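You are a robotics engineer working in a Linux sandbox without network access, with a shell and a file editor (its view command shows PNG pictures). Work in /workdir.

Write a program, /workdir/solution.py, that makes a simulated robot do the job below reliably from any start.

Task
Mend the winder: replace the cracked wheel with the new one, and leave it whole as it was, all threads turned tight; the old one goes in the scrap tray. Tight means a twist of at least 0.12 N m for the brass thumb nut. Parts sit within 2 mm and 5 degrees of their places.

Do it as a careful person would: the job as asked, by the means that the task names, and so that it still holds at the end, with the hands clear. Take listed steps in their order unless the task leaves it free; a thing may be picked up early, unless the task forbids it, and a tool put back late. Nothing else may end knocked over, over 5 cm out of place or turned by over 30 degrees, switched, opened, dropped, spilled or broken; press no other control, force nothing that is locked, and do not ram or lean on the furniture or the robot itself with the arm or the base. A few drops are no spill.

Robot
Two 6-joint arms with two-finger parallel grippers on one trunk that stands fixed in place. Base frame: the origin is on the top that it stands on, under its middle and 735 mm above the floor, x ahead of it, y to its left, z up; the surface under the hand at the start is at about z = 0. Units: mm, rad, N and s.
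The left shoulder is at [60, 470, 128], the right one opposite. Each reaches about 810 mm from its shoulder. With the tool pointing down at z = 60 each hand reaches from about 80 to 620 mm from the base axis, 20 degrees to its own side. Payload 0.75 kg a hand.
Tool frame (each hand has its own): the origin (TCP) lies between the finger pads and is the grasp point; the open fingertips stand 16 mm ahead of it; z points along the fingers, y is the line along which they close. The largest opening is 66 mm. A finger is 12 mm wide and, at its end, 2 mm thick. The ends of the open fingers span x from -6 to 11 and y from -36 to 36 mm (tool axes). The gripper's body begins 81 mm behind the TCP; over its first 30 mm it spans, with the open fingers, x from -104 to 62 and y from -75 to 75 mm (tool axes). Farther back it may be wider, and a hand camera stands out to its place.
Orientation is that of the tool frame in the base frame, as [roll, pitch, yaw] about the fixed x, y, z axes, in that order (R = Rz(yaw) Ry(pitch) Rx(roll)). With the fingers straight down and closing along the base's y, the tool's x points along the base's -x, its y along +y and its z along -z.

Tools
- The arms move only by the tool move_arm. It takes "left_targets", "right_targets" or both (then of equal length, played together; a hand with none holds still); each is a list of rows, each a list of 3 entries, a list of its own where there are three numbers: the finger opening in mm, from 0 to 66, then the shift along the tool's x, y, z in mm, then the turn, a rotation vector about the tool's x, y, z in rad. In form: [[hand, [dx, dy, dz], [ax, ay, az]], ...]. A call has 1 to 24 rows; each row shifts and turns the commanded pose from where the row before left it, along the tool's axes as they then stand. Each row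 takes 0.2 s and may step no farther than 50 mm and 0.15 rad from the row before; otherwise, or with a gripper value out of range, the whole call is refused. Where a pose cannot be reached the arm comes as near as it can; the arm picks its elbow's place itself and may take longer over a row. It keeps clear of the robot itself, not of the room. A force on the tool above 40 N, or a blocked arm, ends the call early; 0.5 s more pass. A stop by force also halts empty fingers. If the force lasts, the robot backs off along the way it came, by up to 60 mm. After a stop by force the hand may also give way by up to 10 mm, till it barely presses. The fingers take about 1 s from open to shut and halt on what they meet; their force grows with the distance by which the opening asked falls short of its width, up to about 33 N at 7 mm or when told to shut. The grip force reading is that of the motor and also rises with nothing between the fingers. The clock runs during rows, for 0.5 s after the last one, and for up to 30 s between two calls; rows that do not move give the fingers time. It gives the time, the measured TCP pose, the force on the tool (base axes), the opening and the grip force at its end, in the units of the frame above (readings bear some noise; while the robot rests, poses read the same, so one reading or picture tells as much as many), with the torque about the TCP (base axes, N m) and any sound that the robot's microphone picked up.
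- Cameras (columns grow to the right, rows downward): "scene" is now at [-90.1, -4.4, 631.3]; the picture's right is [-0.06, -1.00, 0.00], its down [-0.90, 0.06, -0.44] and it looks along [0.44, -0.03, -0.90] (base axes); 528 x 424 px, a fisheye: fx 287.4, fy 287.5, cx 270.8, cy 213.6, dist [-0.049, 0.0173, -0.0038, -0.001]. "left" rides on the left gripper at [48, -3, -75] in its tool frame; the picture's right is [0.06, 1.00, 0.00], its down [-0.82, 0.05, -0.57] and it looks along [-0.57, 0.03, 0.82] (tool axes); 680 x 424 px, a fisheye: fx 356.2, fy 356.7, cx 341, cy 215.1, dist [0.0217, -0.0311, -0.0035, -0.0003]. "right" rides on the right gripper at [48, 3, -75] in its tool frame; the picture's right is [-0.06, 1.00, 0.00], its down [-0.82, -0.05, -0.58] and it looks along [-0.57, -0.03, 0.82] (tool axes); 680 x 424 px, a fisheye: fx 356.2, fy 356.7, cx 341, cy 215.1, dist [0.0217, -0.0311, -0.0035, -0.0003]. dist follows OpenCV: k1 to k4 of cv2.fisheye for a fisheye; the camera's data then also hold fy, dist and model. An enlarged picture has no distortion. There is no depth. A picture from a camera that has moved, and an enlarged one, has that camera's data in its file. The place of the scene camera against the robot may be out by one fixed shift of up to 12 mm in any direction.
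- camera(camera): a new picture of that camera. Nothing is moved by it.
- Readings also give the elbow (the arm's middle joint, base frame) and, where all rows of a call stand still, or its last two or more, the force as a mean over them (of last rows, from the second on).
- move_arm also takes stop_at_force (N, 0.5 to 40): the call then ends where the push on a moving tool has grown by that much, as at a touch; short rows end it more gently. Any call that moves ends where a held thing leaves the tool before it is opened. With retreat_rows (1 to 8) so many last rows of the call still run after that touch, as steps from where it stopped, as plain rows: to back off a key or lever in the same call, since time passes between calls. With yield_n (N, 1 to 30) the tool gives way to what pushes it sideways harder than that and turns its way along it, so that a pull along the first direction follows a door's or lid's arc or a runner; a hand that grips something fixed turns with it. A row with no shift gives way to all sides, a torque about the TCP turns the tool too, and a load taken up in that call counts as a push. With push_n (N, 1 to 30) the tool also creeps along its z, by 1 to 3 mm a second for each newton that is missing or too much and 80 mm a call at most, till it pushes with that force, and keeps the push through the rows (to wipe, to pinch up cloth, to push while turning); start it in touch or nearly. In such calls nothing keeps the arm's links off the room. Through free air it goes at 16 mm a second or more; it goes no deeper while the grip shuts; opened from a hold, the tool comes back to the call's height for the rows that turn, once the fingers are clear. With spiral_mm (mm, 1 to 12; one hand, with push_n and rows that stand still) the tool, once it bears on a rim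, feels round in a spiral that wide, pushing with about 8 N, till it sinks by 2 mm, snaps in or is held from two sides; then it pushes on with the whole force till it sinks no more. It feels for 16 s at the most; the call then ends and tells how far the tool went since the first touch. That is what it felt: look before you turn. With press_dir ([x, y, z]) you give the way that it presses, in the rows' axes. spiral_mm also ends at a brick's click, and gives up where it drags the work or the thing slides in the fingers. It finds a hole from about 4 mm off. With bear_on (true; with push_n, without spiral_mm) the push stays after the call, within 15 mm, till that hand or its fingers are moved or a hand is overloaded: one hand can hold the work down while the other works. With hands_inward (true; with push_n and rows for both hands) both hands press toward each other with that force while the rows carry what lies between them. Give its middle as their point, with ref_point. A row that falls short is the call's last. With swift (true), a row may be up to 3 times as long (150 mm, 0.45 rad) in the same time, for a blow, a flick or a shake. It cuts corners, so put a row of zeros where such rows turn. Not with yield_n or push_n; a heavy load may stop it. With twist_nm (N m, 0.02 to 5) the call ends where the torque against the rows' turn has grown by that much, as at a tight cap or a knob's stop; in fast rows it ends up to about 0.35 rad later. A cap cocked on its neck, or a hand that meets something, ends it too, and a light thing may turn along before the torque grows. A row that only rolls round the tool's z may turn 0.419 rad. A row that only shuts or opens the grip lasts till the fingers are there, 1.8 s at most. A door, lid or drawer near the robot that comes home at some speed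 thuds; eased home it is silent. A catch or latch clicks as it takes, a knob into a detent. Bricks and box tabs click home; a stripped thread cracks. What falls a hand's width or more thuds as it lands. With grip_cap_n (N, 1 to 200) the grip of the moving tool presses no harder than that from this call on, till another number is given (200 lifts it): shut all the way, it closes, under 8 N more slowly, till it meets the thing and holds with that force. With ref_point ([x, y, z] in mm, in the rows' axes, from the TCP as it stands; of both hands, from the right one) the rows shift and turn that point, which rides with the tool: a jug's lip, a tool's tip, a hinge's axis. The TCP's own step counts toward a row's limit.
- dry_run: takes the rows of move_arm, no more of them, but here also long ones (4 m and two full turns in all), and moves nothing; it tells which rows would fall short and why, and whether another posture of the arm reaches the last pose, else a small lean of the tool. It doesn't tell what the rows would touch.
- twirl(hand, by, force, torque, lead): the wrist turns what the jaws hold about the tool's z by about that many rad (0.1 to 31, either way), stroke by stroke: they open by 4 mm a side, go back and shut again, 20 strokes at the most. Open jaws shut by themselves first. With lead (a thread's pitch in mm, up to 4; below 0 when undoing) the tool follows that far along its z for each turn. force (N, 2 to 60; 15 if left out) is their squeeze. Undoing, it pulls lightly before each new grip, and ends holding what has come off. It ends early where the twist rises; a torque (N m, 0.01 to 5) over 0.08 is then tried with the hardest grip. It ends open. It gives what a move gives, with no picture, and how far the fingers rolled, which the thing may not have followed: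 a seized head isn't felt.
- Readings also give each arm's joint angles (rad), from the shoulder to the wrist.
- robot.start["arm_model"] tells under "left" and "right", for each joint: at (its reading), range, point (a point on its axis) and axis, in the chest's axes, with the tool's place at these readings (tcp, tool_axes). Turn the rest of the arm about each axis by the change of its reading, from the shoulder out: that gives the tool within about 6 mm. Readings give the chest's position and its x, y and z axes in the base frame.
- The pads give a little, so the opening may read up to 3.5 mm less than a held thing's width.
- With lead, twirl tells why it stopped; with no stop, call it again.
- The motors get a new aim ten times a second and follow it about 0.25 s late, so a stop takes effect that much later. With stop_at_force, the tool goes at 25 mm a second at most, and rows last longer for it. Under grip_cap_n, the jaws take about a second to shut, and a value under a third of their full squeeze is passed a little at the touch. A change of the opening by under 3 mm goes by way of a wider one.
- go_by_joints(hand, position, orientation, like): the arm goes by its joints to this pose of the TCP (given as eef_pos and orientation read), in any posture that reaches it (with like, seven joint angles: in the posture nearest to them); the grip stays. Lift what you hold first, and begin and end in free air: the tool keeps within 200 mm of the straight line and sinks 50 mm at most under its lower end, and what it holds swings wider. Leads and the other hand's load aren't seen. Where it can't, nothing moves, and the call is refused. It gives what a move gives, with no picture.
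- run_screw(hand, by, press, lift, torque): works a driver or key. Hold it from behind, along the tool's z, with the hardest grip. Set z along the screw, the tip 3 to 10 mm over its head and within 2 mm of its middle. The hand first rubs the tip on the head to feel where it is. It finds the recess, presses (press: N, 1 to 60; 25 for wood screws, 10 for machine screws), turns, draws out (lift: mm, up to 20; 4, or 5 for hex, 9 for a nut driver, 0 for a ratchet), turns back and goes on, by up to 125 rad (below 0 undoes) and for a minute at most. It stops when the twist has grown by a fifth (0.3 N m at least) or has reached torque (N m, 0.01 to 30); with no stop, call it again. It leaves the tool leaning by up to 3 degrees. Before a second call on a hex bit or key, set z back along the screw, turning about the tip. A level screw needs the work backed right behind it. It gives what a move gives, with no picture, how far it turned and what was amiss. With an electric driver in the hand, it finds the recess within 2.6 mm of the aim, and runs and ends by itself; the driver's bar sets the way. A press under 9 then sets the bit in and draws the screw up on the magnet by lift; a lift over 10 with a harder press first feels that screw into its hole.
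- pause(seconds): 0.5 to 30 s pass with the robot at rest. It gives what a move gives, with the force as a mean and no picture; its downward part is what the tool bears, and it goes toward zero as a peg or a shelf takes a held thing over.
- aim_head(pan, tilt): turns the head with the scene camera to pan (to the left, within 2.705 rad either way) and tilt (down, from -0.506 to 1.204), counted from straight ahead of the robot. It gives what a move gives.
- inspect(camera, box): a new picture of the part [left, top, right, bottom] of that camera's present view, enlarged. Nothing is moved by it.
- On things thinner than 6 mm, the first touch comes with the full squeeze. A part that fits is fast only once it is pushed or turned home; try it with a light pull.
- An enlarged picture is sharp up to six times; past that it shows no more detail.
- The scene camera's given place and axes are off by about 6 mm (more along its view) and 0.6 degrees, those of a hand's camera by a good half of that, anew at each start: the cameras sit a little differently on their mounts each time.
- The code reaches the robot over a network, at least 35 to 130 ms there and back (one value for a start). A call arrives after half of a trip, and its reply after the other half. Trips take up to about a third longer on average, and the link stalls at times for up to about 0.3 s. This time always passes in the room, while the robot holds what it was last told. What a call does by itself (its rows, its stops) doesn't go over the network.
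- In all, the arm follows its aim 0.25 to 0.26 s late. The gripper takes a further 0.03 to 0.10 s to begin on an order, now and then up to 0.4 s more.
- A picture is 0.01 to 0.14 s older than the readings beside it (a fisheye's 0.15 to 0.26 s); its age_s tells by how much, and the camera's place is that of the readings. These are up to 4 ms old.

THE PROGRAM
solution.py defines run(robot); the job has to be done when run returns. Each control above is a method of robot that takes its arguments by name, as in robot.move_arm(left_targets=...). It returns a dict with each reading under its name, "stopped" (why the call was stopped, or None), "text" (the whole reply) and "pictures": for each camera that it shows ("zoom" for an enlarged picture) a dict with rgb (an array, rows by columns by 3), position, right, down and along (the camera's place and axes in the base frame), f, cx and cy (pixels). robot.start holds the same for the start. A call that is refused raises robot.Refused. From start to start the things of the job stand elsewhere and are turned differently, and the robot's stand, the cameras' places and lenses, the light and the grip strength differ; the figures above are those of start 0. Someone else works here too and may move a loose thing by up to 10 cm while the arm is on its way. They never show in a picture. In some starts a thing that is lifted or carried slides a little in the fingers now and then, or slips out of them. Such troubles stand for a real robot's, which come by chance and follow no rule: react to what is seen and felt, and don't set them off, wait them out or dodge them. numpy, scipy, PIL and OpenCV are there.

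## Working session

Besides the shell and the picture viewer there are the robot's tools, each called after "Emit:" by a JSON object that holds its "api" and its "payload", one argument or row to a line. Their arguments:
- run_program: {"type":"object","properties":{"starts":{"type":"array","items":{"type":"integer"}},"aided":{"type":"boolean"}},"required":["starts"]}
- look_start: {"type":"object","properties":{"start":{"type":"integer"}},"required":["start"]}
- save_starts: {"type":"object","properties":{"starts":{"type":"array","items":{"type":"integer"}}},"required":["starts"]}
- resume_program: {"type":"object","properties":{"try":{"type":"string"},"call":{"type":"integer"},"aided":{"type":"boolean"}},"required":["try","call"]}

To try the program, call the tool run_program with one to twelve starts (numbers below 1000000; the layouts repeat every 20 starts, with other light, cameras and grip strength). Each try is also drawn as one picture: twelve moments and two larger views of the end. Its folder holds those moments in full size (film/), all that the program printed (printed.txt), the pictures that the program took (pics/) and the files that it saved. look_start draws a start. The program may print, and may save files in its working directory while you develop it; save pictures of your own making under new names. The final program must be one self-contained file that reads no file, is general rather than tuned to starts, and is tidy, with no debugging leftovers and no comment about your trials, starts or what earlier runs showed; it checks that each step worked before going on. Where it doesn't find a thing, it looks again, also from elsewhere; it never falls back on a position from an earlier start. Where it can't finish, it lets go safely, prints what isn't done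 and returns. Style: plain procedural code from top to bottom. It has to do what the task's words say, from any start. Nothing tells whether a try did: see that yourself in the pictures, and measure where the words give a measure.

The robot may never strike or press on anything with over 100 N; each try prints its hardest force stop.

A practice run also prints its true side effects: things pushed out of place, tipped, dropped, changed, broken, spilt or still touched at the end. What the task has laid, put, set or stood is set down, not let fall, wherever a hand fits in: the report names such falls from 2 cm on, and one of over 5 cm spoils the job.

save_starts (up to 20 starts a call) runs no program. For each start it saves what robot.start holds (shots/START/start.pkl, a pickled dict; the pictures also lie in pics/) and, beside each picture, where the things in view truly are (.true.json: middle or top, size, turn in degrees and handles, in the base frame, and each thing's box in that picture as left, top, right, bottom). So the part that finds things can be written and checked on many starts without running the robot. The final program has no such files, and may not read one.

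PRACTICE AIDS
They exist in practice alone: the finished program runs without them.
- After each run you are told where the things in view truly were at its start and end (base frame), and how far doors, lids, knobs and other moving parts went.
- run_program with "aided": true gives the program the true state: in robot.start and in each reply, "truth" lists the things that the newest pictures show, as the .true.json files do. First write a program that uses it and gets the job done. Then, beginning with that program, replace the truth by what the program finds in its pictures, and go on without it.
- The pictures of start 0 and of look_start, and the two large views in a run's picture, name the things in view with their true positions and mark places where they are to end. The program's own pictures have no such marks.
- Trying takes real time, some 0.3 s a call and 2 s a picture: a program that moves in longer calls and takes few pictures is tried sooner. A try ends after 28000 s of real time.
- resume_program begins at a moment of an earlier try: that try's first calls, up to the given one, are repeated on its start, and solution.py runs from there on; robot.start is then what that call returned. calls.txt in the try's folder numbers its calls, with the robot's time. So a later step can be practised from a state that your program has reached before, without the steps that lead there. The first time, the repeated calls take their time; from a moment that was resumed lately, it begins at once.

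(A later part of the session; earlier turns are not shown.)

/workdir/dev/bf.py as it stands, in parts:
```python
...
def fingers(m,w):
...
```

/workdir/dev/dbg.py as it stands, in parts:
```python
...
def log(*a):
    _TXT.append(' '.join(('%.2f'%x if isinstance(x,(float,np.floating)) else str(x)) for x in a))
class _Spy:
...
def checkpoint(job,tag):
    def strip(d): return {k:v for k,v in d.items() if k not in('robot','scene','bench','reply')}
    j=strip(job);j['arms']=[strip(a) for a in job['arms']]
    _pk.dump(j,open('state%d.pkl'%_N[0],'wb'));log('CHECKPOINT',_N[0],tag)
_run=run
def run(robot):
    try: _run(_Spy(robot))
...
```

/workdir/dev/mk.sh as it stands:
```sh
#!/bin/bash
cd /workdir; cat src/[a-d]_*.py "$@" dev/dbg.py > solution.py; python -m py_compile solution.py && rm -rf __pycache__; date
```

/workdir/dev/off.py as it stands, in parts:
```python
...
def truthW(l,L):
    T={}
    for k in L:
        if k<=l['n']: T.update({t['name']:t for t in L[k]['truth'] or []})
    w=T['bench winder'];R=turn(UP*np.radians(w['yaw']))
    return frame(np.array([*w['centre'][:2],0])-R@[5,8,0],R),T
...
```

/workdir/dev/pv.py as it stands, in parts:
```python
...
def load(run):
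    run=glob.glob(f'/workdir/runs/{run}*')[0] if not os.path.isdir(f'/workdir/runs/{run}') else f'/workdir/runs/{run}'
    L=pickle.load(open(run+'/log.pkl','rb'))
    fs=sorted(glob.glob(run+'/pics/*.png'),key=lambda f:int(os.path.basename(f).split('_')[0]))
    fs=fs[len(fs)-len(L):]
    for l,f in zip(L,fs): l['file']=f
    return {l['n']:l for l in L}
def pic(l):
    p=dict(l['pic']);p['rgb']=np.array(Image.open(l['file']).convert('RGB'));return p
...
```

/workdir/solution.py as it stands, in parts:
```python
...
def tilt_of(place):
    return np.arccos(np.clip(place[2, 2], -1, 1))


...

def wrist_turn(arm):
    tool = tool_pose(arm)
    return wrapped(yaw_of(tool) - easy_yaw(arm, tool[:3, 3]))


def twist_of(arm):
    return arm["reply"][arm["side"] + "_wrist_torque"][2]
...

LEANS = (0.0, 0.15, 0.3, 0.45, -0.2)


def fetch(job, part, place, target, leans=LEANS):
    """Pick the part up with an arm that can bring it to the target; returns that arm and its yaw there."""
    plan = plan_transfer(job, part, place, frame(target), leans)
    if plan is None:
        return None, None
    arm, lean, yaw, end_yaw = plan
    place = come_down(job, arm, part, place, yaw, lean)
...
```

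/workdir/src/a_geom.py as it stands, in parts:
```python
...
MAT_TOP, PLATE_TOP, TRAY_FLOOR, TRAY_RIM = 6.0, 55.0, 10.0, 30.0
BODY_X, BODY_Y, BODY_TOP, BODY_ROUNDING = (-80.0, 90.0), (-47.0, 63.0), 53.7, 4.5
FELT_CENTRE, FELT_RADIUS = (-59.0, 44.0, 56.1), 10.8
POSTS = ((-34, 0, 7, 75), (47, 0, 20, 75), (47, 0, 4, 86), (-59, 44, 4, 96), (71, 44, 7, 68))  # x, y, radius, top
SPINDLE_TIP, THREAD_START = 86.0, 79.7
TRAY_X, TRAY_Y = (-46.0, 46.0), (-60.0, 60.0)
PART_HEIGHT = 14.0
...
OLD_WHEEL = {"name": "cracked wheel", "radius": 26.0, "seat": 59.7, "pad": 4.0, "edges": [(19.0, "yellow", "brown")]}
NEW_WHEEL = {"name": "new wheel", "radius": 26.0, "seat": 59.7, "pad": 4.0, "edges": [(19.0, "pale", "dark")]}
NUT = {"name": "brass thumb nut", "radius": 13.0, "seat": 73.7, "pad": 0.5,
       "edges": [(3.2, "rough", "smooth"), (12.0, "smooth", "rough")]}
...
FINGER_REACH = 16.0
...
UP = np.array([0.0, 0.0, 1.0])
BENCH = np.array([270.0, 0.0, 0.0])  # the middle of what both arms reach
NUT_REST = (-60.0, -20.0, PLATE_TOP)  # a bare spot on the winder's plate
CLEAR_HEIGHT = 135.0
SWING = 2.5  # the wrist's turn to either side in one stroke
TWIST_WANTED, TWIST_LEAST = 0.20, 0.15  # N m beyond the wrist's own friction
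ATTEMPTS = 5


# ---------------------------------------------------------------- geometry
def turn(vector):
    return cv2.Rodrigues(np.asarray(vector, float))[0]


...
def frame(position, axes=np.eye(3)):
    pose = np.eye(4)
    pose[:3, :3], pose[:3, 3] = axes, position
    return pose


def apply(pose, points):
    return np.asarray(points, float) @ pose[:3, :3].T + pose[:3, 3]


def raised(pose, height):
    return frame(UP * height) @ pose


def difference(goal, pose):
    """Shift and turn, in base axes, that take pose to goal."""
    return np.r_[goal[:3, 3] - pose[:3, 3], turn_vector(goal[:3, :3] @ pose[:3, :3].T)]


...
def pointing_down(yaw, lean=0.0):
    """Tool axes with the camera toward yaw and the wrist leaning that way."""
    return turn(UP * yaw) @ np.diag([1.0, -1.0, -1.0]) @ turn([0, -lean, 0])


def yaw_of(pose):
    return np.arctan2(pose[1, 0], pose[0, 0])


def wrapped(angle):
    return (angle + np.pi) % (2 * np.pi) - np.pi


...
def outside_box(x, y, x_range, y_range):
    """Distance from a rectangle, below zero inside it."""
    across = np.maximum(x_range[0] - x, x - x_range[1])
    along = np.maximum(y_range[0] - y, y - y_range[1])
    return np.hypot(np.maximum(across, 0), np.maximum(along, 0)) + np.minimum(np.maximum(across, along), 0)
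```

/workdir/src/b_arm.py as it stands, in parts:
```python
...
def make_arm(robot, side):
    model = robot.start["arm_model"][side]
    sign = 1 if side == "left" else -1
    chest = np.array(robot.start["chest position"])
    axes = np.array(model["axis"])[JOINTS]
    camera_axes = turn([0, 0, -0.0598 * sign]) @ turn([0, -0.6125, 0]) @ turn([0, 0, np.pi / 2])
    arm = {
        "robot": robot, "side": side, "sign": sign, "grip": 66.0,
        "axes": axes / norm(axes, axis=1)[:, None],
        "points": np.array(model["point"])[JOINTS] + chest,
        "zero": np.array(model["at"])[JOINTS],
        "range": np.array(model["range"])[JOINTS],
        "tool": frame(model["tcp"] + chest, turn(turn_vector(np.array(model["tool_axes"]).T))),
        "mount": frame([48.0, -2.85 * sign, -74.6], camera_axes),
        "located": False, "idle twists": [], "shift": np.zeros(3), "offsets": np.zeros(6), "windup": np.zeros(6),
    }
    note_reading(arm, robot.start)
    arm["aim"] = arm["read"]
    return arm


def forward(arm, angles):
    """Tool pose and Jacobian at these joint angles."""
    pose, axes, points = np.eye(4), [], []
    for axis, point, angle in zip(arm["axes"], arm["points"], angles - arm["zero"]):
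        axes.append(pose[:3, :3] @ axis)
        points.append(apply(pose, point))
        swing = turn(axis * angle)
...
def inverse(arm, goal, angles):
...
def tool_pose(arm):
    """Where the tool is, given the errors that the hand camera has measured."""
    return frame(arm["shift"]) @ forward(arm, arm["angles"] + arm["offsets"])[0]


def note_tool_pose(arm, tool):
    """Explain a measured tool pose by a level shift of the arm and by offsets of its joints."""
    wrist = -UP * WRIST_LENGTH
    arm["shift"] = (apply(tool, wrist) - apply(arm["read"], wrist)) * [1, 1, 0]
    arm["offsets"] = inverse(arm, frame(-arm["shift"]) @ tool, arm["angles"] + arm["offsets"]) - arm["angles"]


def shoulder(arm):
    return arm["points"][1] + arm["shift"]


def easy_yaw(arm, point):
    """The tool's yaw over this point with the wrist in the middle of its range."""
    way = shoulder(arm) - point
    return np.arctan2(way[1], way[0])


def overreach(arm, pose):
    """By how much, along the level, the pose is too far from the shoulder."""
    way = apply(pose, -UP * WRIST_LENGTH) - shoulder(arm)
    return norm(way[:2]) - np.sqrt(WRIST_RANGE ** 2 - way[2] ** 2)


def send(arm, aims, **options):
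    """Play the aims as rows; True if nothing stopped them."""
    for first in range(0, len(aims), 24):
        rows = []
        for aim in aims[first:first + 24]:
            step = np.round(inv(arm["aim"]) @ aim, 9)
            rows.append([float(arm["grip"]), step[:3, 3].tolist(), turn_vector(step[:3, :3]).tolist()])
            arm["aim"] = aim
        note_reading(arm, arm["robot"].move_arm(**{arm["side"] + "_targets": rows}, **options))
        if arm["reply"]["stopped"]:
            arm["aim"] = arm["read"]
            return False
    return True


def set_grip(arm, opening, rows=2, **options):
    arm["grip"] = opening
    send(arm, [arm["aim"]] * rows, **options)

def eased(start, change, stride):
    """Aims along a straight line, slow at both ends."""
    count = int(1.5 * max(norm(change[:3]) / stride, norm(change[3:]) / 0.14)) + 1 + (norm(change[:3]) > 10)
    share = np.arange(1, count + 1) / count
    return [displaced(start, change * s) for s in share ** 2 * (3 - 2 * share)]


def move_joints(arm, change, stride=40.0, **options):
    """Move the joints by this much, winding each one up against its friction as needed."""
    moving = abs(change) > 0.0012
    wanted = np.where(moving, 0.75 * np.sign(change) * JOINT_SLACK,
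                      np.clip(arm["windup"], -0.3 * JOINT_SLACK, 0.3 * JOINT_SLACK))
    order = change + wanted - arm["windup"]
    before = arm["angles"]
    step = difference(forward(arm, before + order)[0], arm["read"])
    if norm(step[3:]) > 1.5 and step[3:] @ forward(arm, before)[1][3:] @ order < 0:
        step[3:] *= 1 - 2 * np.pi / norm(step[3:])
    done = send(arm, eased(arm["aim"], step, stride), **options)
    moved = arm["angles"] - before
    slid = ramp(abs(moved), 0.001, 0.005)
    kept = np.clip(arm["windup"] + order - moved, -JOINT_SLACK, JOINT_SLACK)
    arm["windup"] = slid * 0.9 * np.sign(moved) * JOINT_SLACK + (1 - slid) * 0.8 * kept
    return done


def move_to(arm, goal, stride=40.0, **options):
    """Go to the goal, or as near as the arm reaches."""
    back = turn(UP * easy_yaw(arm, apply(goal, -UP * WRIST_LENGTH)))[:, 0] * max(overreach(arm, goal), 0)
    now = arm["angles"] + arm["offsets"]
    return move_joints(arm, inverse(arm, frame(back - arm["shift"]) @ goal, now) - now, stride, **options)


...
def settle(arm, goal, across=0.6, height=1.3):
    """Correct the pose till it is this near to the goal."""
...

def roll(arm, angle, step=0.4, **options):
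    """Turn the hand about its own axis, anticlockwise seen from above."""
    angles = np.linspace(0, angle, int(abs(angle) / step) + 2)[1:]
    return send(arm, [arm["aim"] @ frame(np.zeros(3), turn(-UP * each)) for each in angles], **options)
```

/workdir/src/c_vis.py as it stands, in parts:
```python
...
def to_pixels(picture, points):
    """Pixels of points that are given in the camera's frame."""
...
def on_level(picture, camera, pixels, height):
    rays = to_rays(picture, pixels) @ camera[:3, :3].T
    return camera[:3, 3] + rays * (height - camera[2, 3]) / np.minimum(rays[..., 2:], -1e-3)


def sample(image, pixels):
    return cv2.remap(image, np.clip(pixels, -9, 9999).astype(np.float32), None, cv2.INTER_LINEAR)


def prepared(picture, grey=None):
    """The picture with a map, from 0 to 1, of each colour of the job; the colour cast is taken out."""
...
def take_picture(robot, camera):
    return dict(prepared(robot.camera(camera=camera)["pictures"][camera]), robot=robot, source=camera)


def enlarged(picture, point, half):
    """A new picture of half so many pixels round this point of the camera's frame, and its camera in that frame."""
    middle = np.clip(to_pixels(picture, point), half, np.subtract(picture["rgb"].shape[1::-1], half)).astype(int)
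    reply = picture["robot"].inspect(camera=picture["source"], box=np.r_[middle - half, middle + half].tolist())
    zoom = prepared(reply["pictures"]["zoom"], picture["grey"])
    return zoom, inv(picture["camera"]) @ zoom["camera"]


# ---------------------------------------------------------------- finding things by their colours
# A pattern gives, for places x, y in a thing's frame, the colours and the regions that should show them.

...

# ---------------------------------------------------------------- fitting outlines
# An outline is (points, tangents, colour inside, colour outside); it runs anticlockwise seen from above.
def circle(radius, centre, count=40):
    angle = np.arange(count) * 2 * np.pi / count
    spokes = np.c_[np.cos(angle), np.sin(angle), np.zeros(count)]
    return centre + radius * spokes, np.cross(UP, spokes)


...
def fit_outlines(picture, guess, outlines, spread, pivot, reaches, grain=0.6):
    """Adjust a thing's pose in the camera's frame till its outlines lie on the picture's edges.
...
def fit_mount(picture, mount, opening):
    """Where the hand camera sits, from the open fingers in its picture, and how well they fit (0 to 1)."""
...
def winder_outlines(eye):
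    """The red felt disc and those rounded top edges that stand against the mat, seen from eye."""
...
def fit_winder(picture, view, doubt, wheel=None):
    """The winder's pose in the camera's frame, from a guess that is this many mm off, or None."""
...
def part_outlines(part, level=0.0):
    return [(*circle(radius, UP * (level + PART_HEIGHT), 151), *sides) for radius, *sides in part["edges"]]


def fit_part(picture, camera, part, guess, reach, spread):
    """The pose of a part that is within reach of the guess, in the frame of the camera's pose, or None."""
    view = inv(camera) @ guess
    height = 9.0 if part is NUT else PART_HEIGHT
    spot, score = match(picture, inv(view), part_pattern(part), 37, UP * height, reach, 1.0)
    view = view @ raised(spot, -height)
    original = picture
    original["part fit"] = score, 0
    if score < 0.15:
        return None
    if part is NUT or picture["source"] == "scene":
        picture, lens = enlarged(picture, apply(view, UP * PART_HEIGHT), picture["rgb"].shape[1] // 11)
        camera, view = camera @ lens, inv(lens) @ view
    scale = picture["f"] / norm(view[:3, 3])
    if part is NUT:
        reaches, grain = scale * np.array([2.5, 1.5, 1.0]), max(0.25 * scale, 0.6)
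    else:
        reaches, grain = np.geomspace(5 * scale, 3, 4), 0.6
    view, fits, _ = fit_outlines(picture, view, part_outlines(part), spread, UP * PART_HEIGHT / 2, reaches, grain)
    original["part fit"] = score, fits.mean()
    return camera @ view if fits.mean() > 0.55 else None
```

View /workdir/pics/a.png

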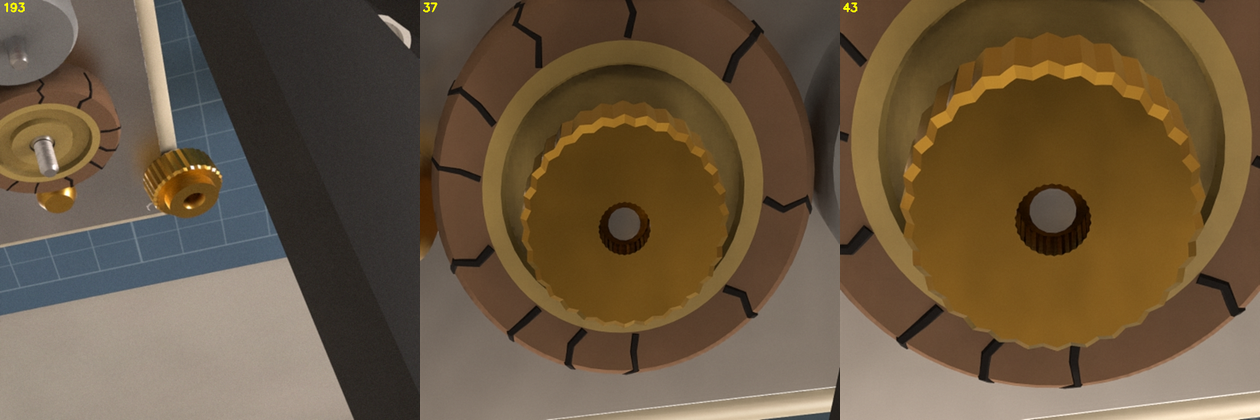

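```bash
cd /workdir && mkdir -p old && cp -r src old/src_014 && python - <<'E'
import re
p='src/a_geom.py';s=open(p).read()
s=s.replace('''ATTEMPTS = 5

''','''LEANS = (0.0, 0.15, 0.3, 0.45, -0.2)
ATTEMPTS = 5


def require(condition, trouble):
    if not condition:
        raise RuntimeError(trouble)

''')
s=s.replace('''def difference(goal''','''def backed(tool, distance):
    return tool @ frame(-UP * distance)


def difference(goal''')
s=s.replace('''def wrapped(angle)''','''def tilt_of(pose):
    return np.arccos(np.clip(pose[2, 2], -1, 1))


def levelled(pose):
    """The pose without its turn about its own z, and without a tilt that is too small to be real."""
    axis = np.cross(UP, pose[:3, 2])
    return frame(pose[:3, 3], turn(axis / norm(axis) * tilt_of(pose)) if tilt_of(pose) > 0.06 else np.eye(3))


def wrapped(angle)''')
s=s.replace('''POSTS = ((-34, 0, 7, 75), (47, 0, 20, 75), (47, 0, 4, 86), (-59, 44, 4, 96), (71, 44, 7, 68))  # x, y, radius, top
''','''CAPSTAN = (-34, 0, 7, 75)  # x, y, radius, top
POSTS = (CAPSTAN, (47, 0, 20, 75), (47, 0, 4, 86), (-59, 44, 4, 96), (71, 44, 7, 68))
''')
open(p,'w').write(s)

p='src/b_arm.py';s=open(p).read()
s=s.replace('''    """Play the aims as rows; True if nothing stopped them."""''','''    """Play the aims as rows; False if a stop that was asked for ended them."""''')
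s=s.replace('''            arm["aim"] = arm["read"]
            return False
    return True


def set_grip(arm, opening, rows=2, **options):
    arm["grip"] = opening
    send(arm, [arm["aim"]] * rows, **options)
''','''            arm["aim"] = arm["read"]
            require(options, arm["reply"]["stopped"])
            return False
    return True


def set_grip(arm, opening):
    arm["grip"] = opening
    send(arm, [arm["aim"]])
''')
s=s.replace("def move_joints(arm, change, stride=40.0, **options):","def move_joints(arm, change, stride=40.0):")
s=s.replace("    done = send(arm, eased(arm[\"aim\"], step, stride), **options)","    send(arm, eased(arm[\"aim\"], step, stride))")
s=s.replace("* 0.8 * kept\n    return done\n","* 0.8 * kept\n")
s=s.replace("def move_to(arm, goal, stride=40.0, **options):","def move_to(arm, goal, stride=40.0):")
s=s.replace("    return move_joints(arm, inverse(arm, frame(back - arm[\"shift\"]) @ goal, now) - now, stride, **options)","    move_joints(arm, inverse(arm, frame(back - arm[\"shift\"]) @ goal, now) - now, stride)")
s=s.replace('''        else:
            return True
    return False


def roll''','''        else:
            return


def roll''')
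s=s.replace('''def overreach(''','''def wrist_turn(arm):
    tool = tool_pose(arm)
    return wrapped(yaw_of(tool) - easy_yaw(arm, tool[:3, 3]))


def overreach(''')
s=s.replace('''"located": False, "idle twists": [], ''','''"located": False, "part": None, ''')
open(p,'w').write(s)

p='src/c_vis.py';s=open(p).read()
a=s.index("# A pattern gives");b=s.index("# ---------------------------------------------------------------- fitting outlines")
s=s[:a]+'''# A pattern lists, for places x, y in a thing's frame, a colour, a height and the region there that should show it.

def winder_pattern(x, y):
    edge = outside_box(x, y, BODY_X, BODY_Y)
    inside, outside = (-12 < edge) & (edge < -2), (2 < edge) & (edge < 12)
    felt = np.hypot(x - FELT_CENTRE[0], y - FELT_CENTRE[1]) / FELT_RADIUS
    return [("pale", PLATE_TOP, inside), ("ground", PLATE_TOP, outside), ("ground", MAT_TOP + 4, outside),
            ("red", PLATE_TOP, felt < 0.9), ("pale", PLATE_TOP, (1.2 < felt) & (felt < 1.6)),
            ("brass", CAPSTAN[3] - 7, np.hypot(x - CAPSTAN[0], y - CAPSTAN[1]) < CAPSTAN[2])]


def tray_pattern(x, y):
    edge, rim = outside_box(x, y, TRAY_X, TRAY_Y), TRAY_RIM - TRAY_FLOOR
    return [("red", rim, edge < 0), ("not bench", rim, (-8 < edge) & (edge < 0)),
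            ("not red", rim, (1 < edge) & (edge < 8))]


def part_pattern(part):
    def pattern(x, y):
        radius = np.hypot(x, y)
        if part is NUT:
            return [("brass", 9, (6 < radius) & (radius < 13)), ("not brass", 9, (13 < radius) & (radius < 21))]
        rim, hub, tyre = part["edges"][0]
        return [(hub, PART_HEIGHT, (12 < radius) & (radius < rim - 1)),
                (tyre, PART_HEIGHT, (rim + 1 < radius) & (radius < 26)),
                ("not dark", 7, (31 < radius) & (radius < 36))]
    return pattern


def match(picture, camera, pattern, size, centre, reach, cell, yaws=(0.0,), weight=None):
    """The pose within reach of centre, at its height, where the pattern fits best, and how well (0 to 1)."""
    def square(half):
        steps = np.arange(-round(half / cell), round(half / cell) + 1) * cell
        return np.stack(np.meshgrid(steps, steps, 0.0, indexing="ij"), -1)[:, :, 0]

    area, patch = centre + square(reach + size), square(size)
    views = [sample(picture[colour], to_pixels(picture, apply(inv(camera), area + UP * height)))
             for colour, height, _ in pattern(np.zeros(1), np.zeros(1))]
    places = area[len(patch) // 2:-(len(patch) // 2), len(patch) // 2:-(len(patch) // 2)]
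    best, pose = -1.0, None
    for yaw in yaws:
        x, y, _ = np.moveaxis(patch @ turn(UP * yaw), 2, 0)
        score = weight(places) if weight else 1.0
        for view, (_, _, region) in zip(views, pattern(x, y)):
            score = score * cv2.matchTemplate(view, np.float32(region / region.sum()), cv2.TM_CCORR)
        if score.max() > best:
            best, pose = score.max(), frame(places.reshape(-1, 3)[score.argmax()], turn(UP * yaw))
    return pose, best


'''+s[b:]
a=s.index("def fit_part(")
s=s[:a]+'''def fit_part(picture, camera, part, guess, reach, spread):
    """The pose of a part that is within reach of the guess, in the frame of the camera's pose, or None."""
    view = inv(camera) @ guess
    spot, score = match(picture, inv(view), part_pattern(part), 37, np.zeros(3), reach, 1.0)
    view = view @ spot
    original = picture
    original["part fit"] = score, 0
    if score < 0.15:
        return None
    if part is NUT:
        picture, lens = enlarged(picture, apply(view, UP * PART_HEIGHT), 61)
        camera, view = camera @ lens, inv(lens) @ view
        scale = picture["f"] / norm(view[:3, 3])
        reaches, grain = scale * np.array([2.5, 1.5, 1.0]), 0.25 * scale
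    else:
        reaches, grain = np.geomspace(5 * picture["f"] / norm(view[:3, 3]), 3, 4), 0.6
    view, fits, _ = fit_outlines(picture, view, part_outlines(part), spread, UP * PART_HEIGHT / 2, reaches, grain)
    original["part fit"] = score, fits.mean()
    return camera @ view if fits.mean() > 0.55 else None


'''
open(p,'w').write(s)
E
cat > src/d_job.py <<'E'
# ---------------------------------------------------------------- looking

def park(arm):
    """Bring the empty hand up and to its own side, out of the scene camera's way."""
    point = np.array([230.0, 300.0 * arm["sign"], 220.0])
    tool = tool_pose(arm)
    if norm(tool[:3, 3] - point) > 40:
        if tool[2, 3] < CLEAR_HEIGHT:
            move_to(arm, raised(tool, 25), 8.0)
            move_to(arm, raised(tool, CLEAR_HEIGHT + 25 - tool[2, 3]), 25.0)
        arm["grip"] = 66.0
        move_to(arm, frame(point, pointing_down(easy_yaw(arm, point))))
        send(arm, [arm["aim"]])


def travel(arm, goal, height=CLEAR_HEIGHT, stride=30.0):
    """Go up to this height, across and down to the goal."""
    tool = tool_pose(arm)
    if tool[2, 3] < height - 3:
        move_to(arm, raised(tool, height - tool[2, 3]), stride / 2)
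    move_to(arm, raised(goal, max(height - goal[2, 3], 0)), stride)
    if goal[2, 3] < height - 3:
        move_to(arm, goal, stride / 2)


def calibrate_mount(arm):
    """Measure the hand camera's place, against another background if need be."""
    best = 0.4
    for swing in (0.0, 0.8, -1.6):
        roll(arm, swing)
        mount, quality = fit_mount(take_picture(arm["robot"], arm["side"]), arm["mount"], arm["width"])
        log('mount', quality, mount[:3, 3])
        if quality > best:
            arm["mount"], best = mount, quality
        if best > 0.7:
            return


def view_bench(job, pan):
    """An enlarged picture of the bench by the scene camera, with the hands out of the way."""
    for arm in job["arms"]:
        park(arm)
    job["robot"].aim_head(pan=pan, tilt=1.1)
    picture = take_picture(job["robot"], "scene")
    return enlarged(picture, apply(inv(picture["camera"]), BENCH), 150)[0]


def survey(job):
    """Find the winder, the tray and the mat's far end."""
    for pan in PANS:
        picture = view_bench(job, pan)
        camera = picture["camera"]
        winder, score = match(picture, camera, winder_pattern, 125, BENCH, 220, 3.0, np.arange(0, 2 * np.pi, 0.06))
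        tray, tray_score = match(picture, camera, tray_pattern, 85, BENCH + UP * TRAY_FLOOR, 360, 3.0,
                                 np.arange(0, np.pi, 0.07))
        rows, columns = np.nonzero(cv2.erode(picture["blue"], np.ones((9, 9))) > 0.6)
        mat = on_level(picture, camera, np.c_[columns, rows], MAT_TOP)
        mat = mat[norm(mat - winder[:3, 3], axis=1) < 300]
        log('survey', score, tray_score, winder[:2, 3], np.degrees(yaw_of(winder)), tray[:2, 3])
        if score > 0.02 and tray_score > 0.3 and len(mat):
            view = fit_outlines(picture, inv(camera) @ winder, winder_outlines(apply(inv(winder), camera[:3, 3])),
                                [5, 5, 0.01, 1e-4, 1e-4, 0.1], np.zeros(3), (8, 4))[0]
            job.update(bench=picture, winder=camera @ view, tray=tray, mat_end=np.percentile(mat[:, 0], 99) + 10)
            return
    require(False, "the winder and the scrap tray were not both found")


def from_winder(job, points):
    """How far the points lie outside the winder's footprint."""
    x, y, _ = np.moveaxis(apply(inv(job["winder"]), points), -1, 0)
    return outside_box(x, y, BODY_X, BODY_Y)


def place_on_winder(job, point):
    return frame(apply(job["winder"], point))


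def on_spindle(job, place):
    return norm(place[:2, 3] - job["winder"][:2, 3]) < 9 and place[2, 3] < SPINDLE_TIP - 1


def search_picture(job, part, picture, camera):
    """The place on the spindle, on the winder or round it where the picture shows the part, or None."""
    capstan = apply(inv(camera) @ job["winder"], [(*CAPSTAN[:2], z) for z in np.arange(50, CAPSTAN[3], 4)])
    for point, pixel in zip(capstan, to_pixels(picture, capstan)):  # its brass is not the nut's
        cv2.circle(picture["brass"], pixel.astype(int).tolist(), int(9 * picture["f"] / norm(point)), 0, -1)
    regions = ((part["seat"] + 3, lambda at: 1.0 * (norm(at[..., :2] - job["winder"][:2, 3], axis=-1) < 7)),
               (PLATE_TOP + 3, lambda at: 0.85 * (from_winder(job, at) < 0)),
               (MAT_TOP, lambda at: 0.7 * (from_winder(job, at) > 0) * (at[..., 0] < job["mat_end"] + 60)))
    place, score = max((match(picture, camera, part_pattern(part), 37, BENCH + UP * level, 380, 2.0, weight=weight)
                        for level, weight in regions), key=lambda found: found[1])
    log('search', part["name"], score, place[:3, 3])
    return place if score > 0.15 else None


def look_for(job, part):
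    """Roughly where the part is: by the last survey, then with the head turned, then by the hand cameras."""
    for pan in PANS:
        picture = view_bench(job, pan) if pan else job["bench"]
        place = search_picture(job, part, picture, picture["camera"])
        if place is not None:
            return place
    for arm in job["arms"]:
        take_bearings(job, arm)
        for ahead, aside in ((90, 60), (0, 200), (-120, 100)):
            point = job["winder"][:3, 3] + [ahead, aside * arm["sign"], 210]
            travel(arm, frame(point, pointing_down(easy_yaw(arm, point))))
            send(arm, [arm["aim"]])
            place = search_picture(job, part, take_picture(job["robot"], arm["side"]), tool_pose(arm) @ arm["mount"])
            if place is not None:
                park(arm)
                return place
        park(arm)
    require(False, "the %s was not found" % part["name"])


def locate_hand(job, arm, picture, doubt):
    """Correct the hand's pose by the winder in its picture; False if that isn't seen well enough."""
    view = fit_winder(picture, inv(tool_pose(arm) @ arm["mount"]) @ job["winder"], doubt, job["mounted"])
    if view is not None:
        note_tool_pose(arm, job["winder"] @ inv(view) @ inv(arm["mount"]))
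    return view is not None


def take_bearings(job, arm):
    """Look down on the winder, once for each arm, to learn how far its readings are off."""
    point = apply(job["winder"], UP * 170)
    for swing in (0.0, 0.7, -0.7):
        if not arm["located"]:
            travel(arm, frame(point, pointing_down(easy_yaw(arm, point) + swing)))
            send(arm, [arm["aim"]])
            arm["located"] = locate_hand(job, arm, take_picture(job["robot"], arm["side"]), 20.0)
    require(arm["located"], "the %s hand's camera does not show the winder" % arm["side"])


def glance(job, arm):
    """A picture by the hand camera; over the winder it also corrects the hand's pose."""
    picture = take_picture(job["robot"], arm["side"])
    if from_winder(job, tool_pose(arm)[:3, 3]) < 0:
        locate_hand(job, arm, picture, 6.0)
    return picture


def see_part(job, arm, reach=10):
    """Measure the place of the part that the open hand is at."""
    for _ in range(2):
        picture = glance(job, arm)
        place = fit_part(picture, tool_pose(arm) @ arm["mount"], arm["part"], arm["place"], reach,
                         [reach / 2] * 3 + [0.15, 0.15, 1e-3])
        log('see', arm["part"]["name"][:3], np.array(picture["part fit"]), *(() if place is None else (apply(inv(job["winder"]), place[:3, 3]), np.degrees(place[:2, 2]))))
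        if place is not None:
            arm["place"] = levelled(place)
            return
    require(False, "the %s is not where it was expected" % arm["part"]["name"])


def see_held(job, arm):
    """Measure how the part sits in the fingers; returns the picture."""
    for _ in range(2):
        require(holds(arm), "the %s has left the fingers" % arm["part"]["name"])
        picture = glance(job, arm)
        held = fit_part(picture, arm["mount"], arm["part"], arm["held"], 10, [4, 1, 4, 0.02, 0.15, 1e-3])
        log('held', np.array(picture["part fit"]), *(() if held is None else (held[:3, 3], np.degrees(held[:2, 2]), 'at', apply(inv(job["winder"]), (tool_pose(arm) @ held)[:3, 3]))))
        if held is not None:
            arm["held"] = held
            return picture
    require(False, "the %s is not seen in the fingers" % arm["part"]["name"])


def see_tray(job, arm, picture):
    """Check and correct the tray's place by the hand camera."""
    tray, score = match(picture, tool_pose(arm) @ arm["mount"], tray_pattern, 85, job["tray"][:3, 3], 120, 2.0,
                        np.arange(0, np.pi, 0.1))
    log('tray', score, tray[:3, 3] - job["tray"][:3, 3])


# ---------------------------------------------------------------- planning grasps

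def grasp_pose(part, place, yaw, lean):
    return place @ frame(UP * PART_HEIGHT / 2, pointing_down(yaw, lean)) @ frame([-part["pad"], 0, -11 - 3 * abs(lean)])


def opening_for(part):
    return 2 * part["radius"] + 14


def crowding(job, part, tool):
    """How badly the open hand, at this pose, is hemmed in by the things round the part."""
    half = opening_for(part) / 2
    points = [(x, side * (half + y), FINGER_REACH - h) for h in (0, 7, 14, 22, 32, 42, 52, 65, 80) for side in (1, -1)
              for x in (-1.3 - 0.168 * h, 4, 9.6 + 0.237 * h) for y in (0, 2 + 0.309 * h)]
    points = apply(tool, points + [(x, y, -81) for x in (-104, -50, 0, 62) for y in (-75, -25, 25, 75)])
    x, y, z = apply(inv(job["winder"]), points).T
    others = [(0, 0, 26, 70)] if part is NUT else [(0, 0, 4, SPINDLE_TIP), (*NUT_REST[:2], 13, 69)]
    gaps = [(np.hypot(x - px, y - py) - radius)[z < top + 1] for px, py, radius, top in (*POSTS, *others)]
    gaps.append(outside_box(x, y, BODY_X, BODY_Y)[z < BODY_TOP])
    gaps.append(abs(outside_box(*apply(inv(job["tray"]), points).T[:2], TRAY_X, TRAY_Y) + 2)[z < TRAY_RIM + 3] - 2)
    gaps.append(np.hypot(points[:, 0], points[:, 1]) - 45)  # the trunk
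    gaps.append((job["mat_end"] + 25 + 0.7 * z - points[:, 0])[z > 50])  # the leaflet that leans behind the mat
    return sum((1 - gap.min(initial=14) / 14) ** 2 for gap in gaps)


def best_yaw(job, arm, part, place, lean):
    """The cost of the best yaw for the hand round the part at this place, and that yaw."""
    easy, now = easy_yaw(arm, place[:3, 3]), wrist_turn(arm)
    options = []
    for swing in np.linspace(-1.9, 1.9, 39):
        tool = grasp_pose(part, place, easy + swing, lean)
        strain = max(overreach(arm, raised(tool, 35)), 0) / 4
        options.append((crowding(job, part, tool) + strain + abs(tool[2, 1]) + 0.05 * abs(swing - now), easy + swing))
    return min(options)


def plan_transfer(job, part, source, target, leans):
    """The arm that best takes the part from the source to the target, with its grasp noted in it."""
    options = []
    for arm in job["arms"]:
        for lean in leans:
            (cost, yaw), (end_cost, _) = (best_yaw(job, arm, part, place, lean) for place in (source, target))
            distance = norm(shoulder(arm) - job["winder"][:3, 3])
            options.append((cost + end_cost + abs(lean) + distance / 1000, arm, lean, yaw))
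    cost, arm, lean, yaw = min(options, key=lambda option: option[0])
    log('plan', cost, arm['side'], lean, np.degrees(yaw))
    require(cost < 4, "no hand can get at the %s" % part["name"])
    arm.update(part=part, place=source, lean=lean, yaw=yaw)
    return arm


# ---------------------------------------------------------------- handling

def planned_grasp(arm):
    return grasp_pose(arm["part"], arm["place"], arm["yaw"], arm["lean"])


def holds(arm):
    width = 2 * arm["part"]["radius"]
    return arm["grip"] < width and abs(arm["width"] - width + 1.5) < 4


def held_place(arm):
    return tool_pose(arm) @ arm["held"]


def reach_for(job, part, place, target, leans=LEANS):
    """Bring an open hand down to the part, looking at each stage; returns its arm."""
    arm = plan_transfer(job, part, place, target, leans)
    take_bearings(job, arm)
    arm["grip"] = opening_for(part)
    travel(arm, backed(planned_grasp(arm), max(70, 115 - place[2, 3])))
    for distance, reach in ((45, 30), (18, 12)):
        see_part(job, arm, reach)
        cost, arm["yaw"] = best_yaw(job, arm, part, arm["place"], arm["lean"])
        require(cost < 3, "the fingers have no room round the %s" % part["name"])
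        move_to(arm, backed(planned_grasp(arm), distance), 5 + distance / 4)
    arm["refuge"] = target if on_spindle(job, arm["place"]) else arm["place"]
    return arm


def close_in(job, arm):
    """Centre the open fingers on the part and shut them."""
    part = arm["part"]
    for across in (1.0, 0.7):
        see_part(job, arm)
        goal = planned_grasp(arm)
        if on_spindle(job, arm["place"]):  # the fingertips stay clear of the wheel under the nut, and reach below a wheel
            goal = raised(goal, max(NUT["seat"] + 3.5 - arm["place"][2, 3], 0) if part is NUT else -2)
        settle(arm, goal, across, 1.8)
    require(norm(difference(goal, tool_pose(arm))[:3]) < 4, "the fingers did not get round the %s" % part["name"])
    set_grip(arm, 2 * part["radius"] - 10)
    arm["held"] = inv(tool_pose(arm)) @ arm["place"] @ frame(np.zeros(3), turn(UP * arm["yaw"]))
    arm["held"][1, 3] = 0
    require(holds(arm), "the fingers missed the %s" % part["name"])


def lift_out(job, arm):
    """Raise the held part slowly, so that it comes straight off the spindle or out from between other things."""
    start, level = tool_pose(arm), held_place(arm)[2, 3]
    move_to(arm, raised(start, 9), 4.0)
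    see_held(job, arm)
    if held_place(arm)[2, 3] < level + 3:
        move_to(arm, start, 4.0)
        require(False, "the %s does not come up" % arm["part"]["name"])
    if level < THREAD_START:
        move_to(arm, raised(start, 20), 5.0)


def carrying_pose(arm, place):
    return place @ frame(np.zeros(3), turn(UP * arm["yaw"])) @ inv(arm["held"])


def carry_over(job, arm, place):
    """Carry the held part, no higher than the posts on the way require, till it is over the place."""
    arm["yaw"] = best_yaw(job, arm, arm["part"], place, arm["lean"])[1]
    x, y, _ = apply(inv(job["winder"]), np.linspace(held_place(arm)[:3, 3], place[:3, 3], 40)).T
    tops = [top for px, py, radius, top in POSTS if np.hypot(x - px, y - py).min() < radius + arm["part"]["radius"] + 25]
    goal = carrying_pose(arm, raised(place, max([SPINDLE_TIP] + tops) + 11 - place[2, 3]))
    travel(arm, goal, goal[2, 3], 18.0)


def set_down(job, arm, place):
    """Lower the held part onto the place below it and let go."""
    for height in (25, 10):
        see_held(job, arm)
        move_to(arm, raised(carrying_pose(arm, place), height), 3 + height / 3)
    goal = carrying_pose(arm, place)
    move_to(arm, raised(goal, -1.5), 4.0)
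    if tool_pose(arm)[2, 3] > goal[2, 3] + 1.5:
        move_to(arm, raised(goal, -1.0), 3.0)
    set_grip(arm, opening_for(arm["part"]) - 4)
    arm["place"] = place
    move_to(arm, backed(tool_pose(arm), 22), 7.0)


def put_on_spindle(job, arm, levels):
    """Guide the held part down the spindle through these heights; where it catches, lift it and aim anew."""
    def goal(level, aside=(0, 0)):
        return carrying_pose(arm, place_on_winder(job, [*aside, level]))

    arm["place"] = place_on_winder(job, UP * levels[-1])
    carry_over(job, arm, arm["place"])
    for level, across in ((SPINDLE_TIP + 7, 1.0), (SPINDLE_TIP + 6, 0.5)):
        see_held(job, arm)
        settle(arm, goal(level), across, 3.0)
    for level in levels:
        for aside in ((0, 0), (1, 0), (-1, 0), (0, 1), (0, -1), None):
            move_to(arm, raised(tool_pose(arm), level - 2 - held_place(arm)[2, 3]), 2.5)
            see_held(job, arm)
            if held_place(arm)[2, 3] < level + 2:
                break
            require(aside, "the %s does not go down the spindle" % arm["part"]["name"])
            settle(arm, goal(held_place(arm)[2, 3] + 4, aside), 0.5, 2.5)


def let_go(job, arm):
    """After a setback, put down what the hand still holds, unless the spindle bears it, and open the fingers."""
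    if arm["part"] and arm["grip"] < 2 * arm["part"]["radius"]:
        try:
            if holds(arm) and not on_spindle(job, held_place(arm)):
                carry_over(job, arm, arm["refuge"])
                move_to(arm, raised(carrying_pose(arm, arm["refuge"]), 1), 6.0)
        finally:
            set_grip(arm, opening_for(arm["part"]) - 4)


# ---------------------------------------------------------------- the nut's thread

def grip_for_stroke(job, arm, swing):
    """Turn the open hand back to this swing of the wrist and grip the nut anew."""
    require(arm["lean"] == 0, "the hand is not upright over the nut")
    set_grip(arm, opening_for(NUT))
    roll(arm, swing - wrist_turn(arm))
    arm["yaw"] = easy_yaw(arm, arm["place"][:3, 3]) + swing
    close_in(job, arm)


def unscrew(job, arm):
    """Undo the nut stroke by stroke till a small lift shows that it is free."""
    for count in range(1, 14):
        grip_for_stroke(job, arm, -SWING)
        if count == 1:
            roll(arm, 0.5, 0.1)
        roll(arm, SWING - wrist_turn(arm))
        if count * 2 * SWING > (THREAD_START - NUT["seat"]) * 2 * np.pi or arm["place"][2, 3] > THREAD_START:
            move_to(arm, raised(tool_pose(arm), 5), 3.0)
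            see_held(job, arm)
            if held_place(arm)[2, 3] > THREAD_START + 2:
                return
    require(False, "the nut does not come off")


def twist_of(arm):
    return arm["reply"][arm["side"] + "_wrist_torque"][2]


def screw_home(job, arm):
    """Turn the gripped nut down stroke by stroke till it is seated and tight."""
    for _ in range(14):
        low = arm["place"][2, 3] < NUT["seat"] + 2.2
        twist = 0
        if roll(arm, -SWING - wrist_turn(arm), 0.1 if low else 0.4, twist_nm=TWIST_LEAST):
            job["idle twists"].append(twist_of(arm))
        elif low:
            for _ in range(7):
                send(arm, [arm["aim"]] * 4)
                twist = twist_of(arm) - np.median(job["idle twists"])
                log('twist', twist)
                if twist > TWIST_WANTED:
                    break
                roll(arm, -0.05)
        if twist > TWIST_LEAST:
            set_grip(arm, opening_for(NUT))
            see_part(job, arm)
            if arm["place"][2, 3] < NUT["seat"] + 1.2:
                return
        grip_for_stroke(job, arm, SWING)
    require(False, "the nut does not come tight on its seat")


# ---------------------------------------------------------------- the job

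def put_nut_aside(job):
    rest, place = place_on_winder(job, NUT_REST), look_for(job, NUT)
    arm = reach_for(job, NUT, place, rest, (0.0,) if on_spindle(job, place) else LEANS)
    if on_spindle(job, arm["place"]):
        unscrew(job, arm)
    else:
        close_in(job, arm)
    lift_out(job, arm)
    carry_over(job, arm, rest)
    set_down(job, arm, rest)
    see_part(job, arm)


def in_tray(job, place):
    x, y, _ = apply(inv(job["tray"]), place[:3, 3])
    return outside_box(x, y, TRAY_X, TRAY_Y) < 2 - OLD_WHEEL["radius"]


def scrap_old_wheel(job):
    place = look_for(job, OLD_WHEEL)
    if not in_tray(job, place):
        arm = reach_for(job, OLD_WHEEL, place, job["tray"])
        close_in(job, arm)
        job["mounted"] = None
        lift_out(job, arm)
        carry_over(job, arm, job["tray"])
        see_tray(job, arm, glance(job, arm))
        set_down(job, arm, job["tray"])
        survey(job)
        require(in_tray(job, look_for(job, OLD_WHEEL)), "the cracked wheel is not in the tray")


def fit_new_wheel(job):
    arm = reach_for(job, NEW_WHEEL, look_for(job, NEW_WHEEL), place_on_winder(job, UP * NEW_WHEEL["seat"]))
    if not seated(job, arm):
        close_in(job, arm)
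        lift_out(job, arm)
        put_on_spindle(job, arm, (80.0, 70.0, NEW_WHEEL["seat"]))
        set_grip(arm, opening_for(NEW_WHEEL) - 2)
        see_part(job, arm)
        require(seated(job, arm), "the new wheel is not on its seat")
    job["mounted"] = NEW_WHEEL


def seated(job, arm):
    place = arm["place"]
    return on_spindle(job, place) and place[2, 3] < arm["part"]["seat"] + 2 and tilt_of(place) < 0.08


def put_nut_on(job):
    start = place_on_winder(job, UP * THREAD_START)
    place = look_for(job, NUT)
    if from_winder(job, place[:3, 3]) > 0:
        put_nut_aside(job)
        survey(job)
        place = look_for(job, NUT)
    arm = reach_for(job, NUT, place, start, (0.0,))
    close_in(job, arm)
    if not on_spindle(job, arm["place"]):
        lift_out(job, arm)
        put_on_spindle(job, arm, (THREAD_START,))
    checkpoint(job, 'nut on ' + arm["side"])
    screw_home(job, arm)
    undo_test(job, arm)


def attempt(job, step):
    """Try the step, and after a setback let go, look anew and try again; True once it has worked."""
    for _ in range(ATTEMPTS):
        try:
            for arm in job["arms"]:
                let_go(job, arm)
            checkpoint(job, 'STEP ' + step.__name__)
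            survey(job)
            step(job)
            return True
        except (RuntimeError, job["robot"].Refused) as trouble:
            print("Setback:", trouble)
            log('SETBACK', trouble)
    return False


def run(robot):
    job = {"robot": robot, "arms": [make_arm(robot, side) for side in ("left", "right")], "mounted": OLD_WHEEL,
           "idle twists": []}
    for arm in job["arms"]:
        park(arm)
        calibrate_mount(arm)
    for step in (put_nut_aside, scrap_old_wheel, fit_new_wheel, put_nut_on):
        if not attempt(job, step):
            print("Not done:", step.__name__)
            break
    for arm in job["arms"]:
        let_go(job, arm)
        park(arm)
E
sed -i 's/^LEANS = (0.0, 0.15, 0.3, 0.45, -0.2)/&\nPANS = (0.0, 0.4, -0.4)/' src/a_geom.py
python - <<'E'
p='/workdir/dev/dbg.py';s=open(p).read()
s=s.replace("_run=run\n","""def undo_test(job,arm):
    if _UNDO:
        close_in(job,arm);log('UNDO TEST');T=[]
        for _ in range(12): roll(arm,0.04);send(arm,[arm['aim']]*3);T.append(twist_of(arm))
        print('undo',T)
_UNDO=True
_run=run
""")
s=s.replace("j=strip(job);j['arms']","j=strip(job);j['n']=_N[0];j['arms']")
open(p,'w').write(s)
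E
dev/mk.sh
cat > /tmp/t6.py <<'E'
import sys;sys.path.insert(0,'/workdir/dev')
from off import *
out=[]
core.log=lambda *a:out.append(a)
for run in sorted(glob.glob('/workdir/runs/01[34]_*')):
    run=os.path.basename(run);L=load(run)
    Z=[n for n in L if L[n]['zoom'] and L[n]['cam']=='scene' and L[n]['pic']['f']<600]
    for n in Z[:12:3]:
        p=prepared(pic(L[n]),prepared(pic(L[n-1]))['grey']);W,T=truthW(L[n],L)
        core.view_bench=lambda job,pan:p
        job={};out.clear();t=time.time();survey(job);t=time.time()-t
        s='%s %3d w%.2f d%s %5.1f t%.2f %.1fs'%(run,n,out[0][1],(job['winder']-W)[:2,3].round(),np.degrees(wrapped(yaw_of(job['winder'])-yaw_of(W))),out[0][2],t)
        for part,name in((NUT,'brass'),(OLD_WHEEL,'cracked'),(NEW_WHEEL,'new')):
            search_picture(job,part,p,p['camera']);_,_,sc,pl=out[-1]
            c=np.array([t for k,t in T.items() if k.startswith(name)][0]['centre'])
            q=dict(p);col={'brass':'brass','cracked':'yellow','new':'dark'}[name];q[col]=p[col].copy();pt=apply(inv(p['camera']),c)
            cv2.circle(q[col],to_pixels(p,pt).astype(int).tolist(),int((part['radius']+15)*p['f']/norm(pt)),0,-1)
            search_picture(job,part,q,p['camera'])
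            s+=' | %.2f/%.2f %s'%(sc,out[-1][2],(pl-c+UP*7-(job['winder']-W)[:3,3]).round().astype(int))
        print(s)
E
python /tmp/t6.py | sed 's/  */ /g'
```

```text
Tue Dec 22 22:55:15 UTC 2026
013_start0 7 w0.12 d[ 3. -1.] -0.3 t0.69 0.7s | 0.65/0.00 [-6 -1 3] | 0.46/0.00 [-4 -1 4] | 0.57/0.26 [-4 -3 0]
013_start0 210 w0.10 d[ 3. -1.] -0.3 t0.52 0.7s | 0.52/0.05 [-3 0 3] | 0.56/0.02 [ 3 3 -4] | 0.67/0.14 [-5 -3 4]
013_start10 7 w0.09 d[-1. -5.] 0.5 t0.78 0.7s | 0.71/0.00 [-4 1 3] | 0.60/0.00 [-4 1 4] | 0.59/0.19 [-3 2 0]
013_start10 203 w0.07 d[-1. -5.] 0.5 t0.60 0.7s | 0.47/0.02 [-4 2 3] | 0.57/0.02 [ 4 -2 -4] | 0.80/0.14 [-4 1 4]
013_start14 7 w0.15 d[13. 5.] 0.6 t0.75 0.6s | 0.65/0.01 [-5 0 3] | 0.61/0.02 [-5 0 4] | 0.60/0.20 [-3 1 0]
013_start14 175 w0.15 d[13. 5.] 0.7 t0.56 0.6s | 0.46/0.05 [-3 0 3] | 0.56/0.01 [ 3 -1 -4] | 0.82/0.16 [-5 -2 4]
013_start16 7 w0.04 d[-5. 10.] 0.8 t0.86 0.6s | 0.77/0.00 [-5 -3 3] | 0.57/0.03 [-5 -1 4] | 0.50/0.17 [-3 -2 0]
013_start19 7 w0.19 d[ 11. -10.] 0.0 t0.80 0.7s | 0.76/0.00 [-5 0 3] | 0.58/0.00 [-5 0 4] | 0.29/0.29 [ 25 -264 53]
013_start5 7 w0.17 d[-5. -7.] -0.6 t0.87 0.5s | 0.69/0.01 [-6 -1 3] | 0.53/0.00 [-2 -1 4] | 0.57/0.21 [ 0 -1 0]
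013_start5 223 w0.13 d[-5. -7.] -0.6 t0.66 0.7s | 0.45/0.05 [-1 -1 3] | 0.59/0.02 [ 3 -1 -4] | 0.79/0.14 [-4 -1 4]
014_start10 11 w0.10 d[-1. -5.] 0.6 t0.78 0.8s | 0.69/0.00 [-4 1 3] | 0.59/0.00 [-4 1 4] | 0.59/0.19 [-3 2 0]
014_start10 66 w0.09 d[-1. -4.] -0.1 t0.77 0.7s | 0.67/0.00 [-4 -1 3] | 0.63/0.00 [-5 -1 4] | 0.57/0.15 [-3 1 0]
014_start10 231 w0.11 d[-2. -4.] 0.7 t0.76 0.7s | 0.50/0.00 [-3 1 3] | 0.71/0.07 [-4 0 4] | 0.57/0.18 [-2 1 0]
014_start10 282 w0.11 d[-2. -4.] 0.8 t0.76 0.7s | 0.50/0.00 [-3 0 3] | 0.72/0.07 [-4 0 4] | 0.58/0.18 [-2 1 0]
014_start16 11 w0.04 d[-5. 10.] 0.8 t0.86 0.7s | 0.77/0.00 [-5 -3 3] | 0.57/0.03 [-5 -1 4] | 0.50/0.17 [-3 -2 0]
014_start16 164 w0.03 d[-5. 9.] 0.7 t0.86 0.7s | 0.34/0.00 [-3 -4 4] | 0.63/0.03 [-4 -2 4] | 0.50/0.19 [-3 -1 0]
014_start16 199 w0.03 d[-5. 9.] 0.7 t0.86 0.8s | 0.34/0.00 [-3 -4 4] | 0.63/0.03 [-4 -2 4] | 0.50/0.18 [-3 -1 0]
014_start16 230 w0.04 d[-5. 9.] 0.8 t0.86 0.7s | 0.34/0.00 [-3 -2 4] | 0.64/0.03 [-4 0 4] | 0.50/0.18 [-3 -3 0]
014_start19 11 w0.20 d[ 11. -10.] 0.1 t0.80 0.6s | 0.78/0.00 [-5 0 3] | 0.57/0.00 [-5 0 4] | 0.28/0.28 [ 25 -264 53]
014_start19 155 w0.20 d[ 11. -10.] 0.1 t0.79 0.6s | 0.45/0.00 [-2 -1 3] | 0.72/0.05 [-5 0 4] | 0.25/0.20 [-3 -2 1]
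014_start19 209 w0.20 d[ 11. -10.] 0.1 t0.79 0.7s | 0.45/0.00 [-3 0 3] | 0.74/0.04 [-5 0 4] | 0.25/0.20 [-3 -2 1]
014_start19 269 w0.22 d[ 11. -10.] 0.0 t0.79 0.7s | 0.45/0.00 [-2 0 3] | 0.74/0.04 [-5 0 4] | 0.25/0.20 [-5 -2 1]
014_start2 11 w0.14 d[-9. 12.] 0.2 t0.88 0.7s | 0.71/0.10 [-7 -1 3] | 0.65/0.02 [-3 -1 4] | 0.57/0.18 [ 0 -1 0]
014_start2 164 w0.14 d[-9. 12.] 0.2 t0.86 0.7s | 0.47/0.01 [-1 -2 3] | 0.78/0.06 [-3 -1 4] | 0.55/0.16 [ 0 -1 0]
014_start2 222 w0.13 d[-9. 12.] 0.3 t0.86 0.7s | 0.44/0.01 [-1 -1 3] | 0.77/0.05 [-3 -1 4] | 0.54/0.17 [ 0 -1 0]
014_start2 268 w0.15 d[-9. 12.] 0.2 t0.86 0.6s | 0.44/0.01 [ 0 -2 3] | 0.77/0.07 [-3 -1 4] | 0.55/0.16 [ 0 -1 0]
014_start7 11 w0.20 d[ 7. -5.] -0.3 t0.83 0.7s | 0.63/0.00 [-3 0 3] | 0.70/0.00 [-3 0 4] | 0.53/0.16 [-1 -1 0]
014_start7 188 w0.14 d[ 7. -5.] 0.5 t0.81 0.6s | 0.43/0.00 [-2 0 3] | 0.83/0.04 [-3 -1 4] | 0.51/0.16 [-1 -1 0]
014_start7 245 w0.15 d[ 7. -5.] 0.5 t0.81 0.6s | 0.42/0.00 [-1 -1 3] | 0.84/0.04 [-3 -1 4] | 0.50/0.16 [-1 -1 0]
014_start7 300 w0.13 d[ 7. -5.] 0.5 t0.81 0.7s | 0.43/0.00 [-3 0 3] | 0.84/0.04 [-3 -1 4] | 0.49/0.16 [-1 -1 0]
014_start8 11 w0.16 d[-18. 2.] -0.5 t0.91 0.6s | 0.80/0.19 [-4 0 3] | 0.59/0.01 [-2 0 4] | 0.53/0.37 [-4 2 0]
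014_start8 151 w0.17 d[-18. 3.] -0.5 t0.89 0.6s | 0.45/0.01 [-1 -1 3] | 0.76/0.05 [-2 0 4] | 0.49/0.25 [-4 1 0]
014_start8 205 w0.18 d[-18. 3.] -0.5 t0.89 0.7s | 0.43/0.01 [-1 -1 3] | 0.78/0.06 [-2 0 4] | 0.49/0.24 [-4 1 0]
014_start8 260 w0.19 d[-18. 3.] -0.5 t0.89 0.7s | 0.45/0.00 [-1 -1 3] | 0.77/0.06 [-2 0 4] | 0.48/0.25 [-4 1 0]
```

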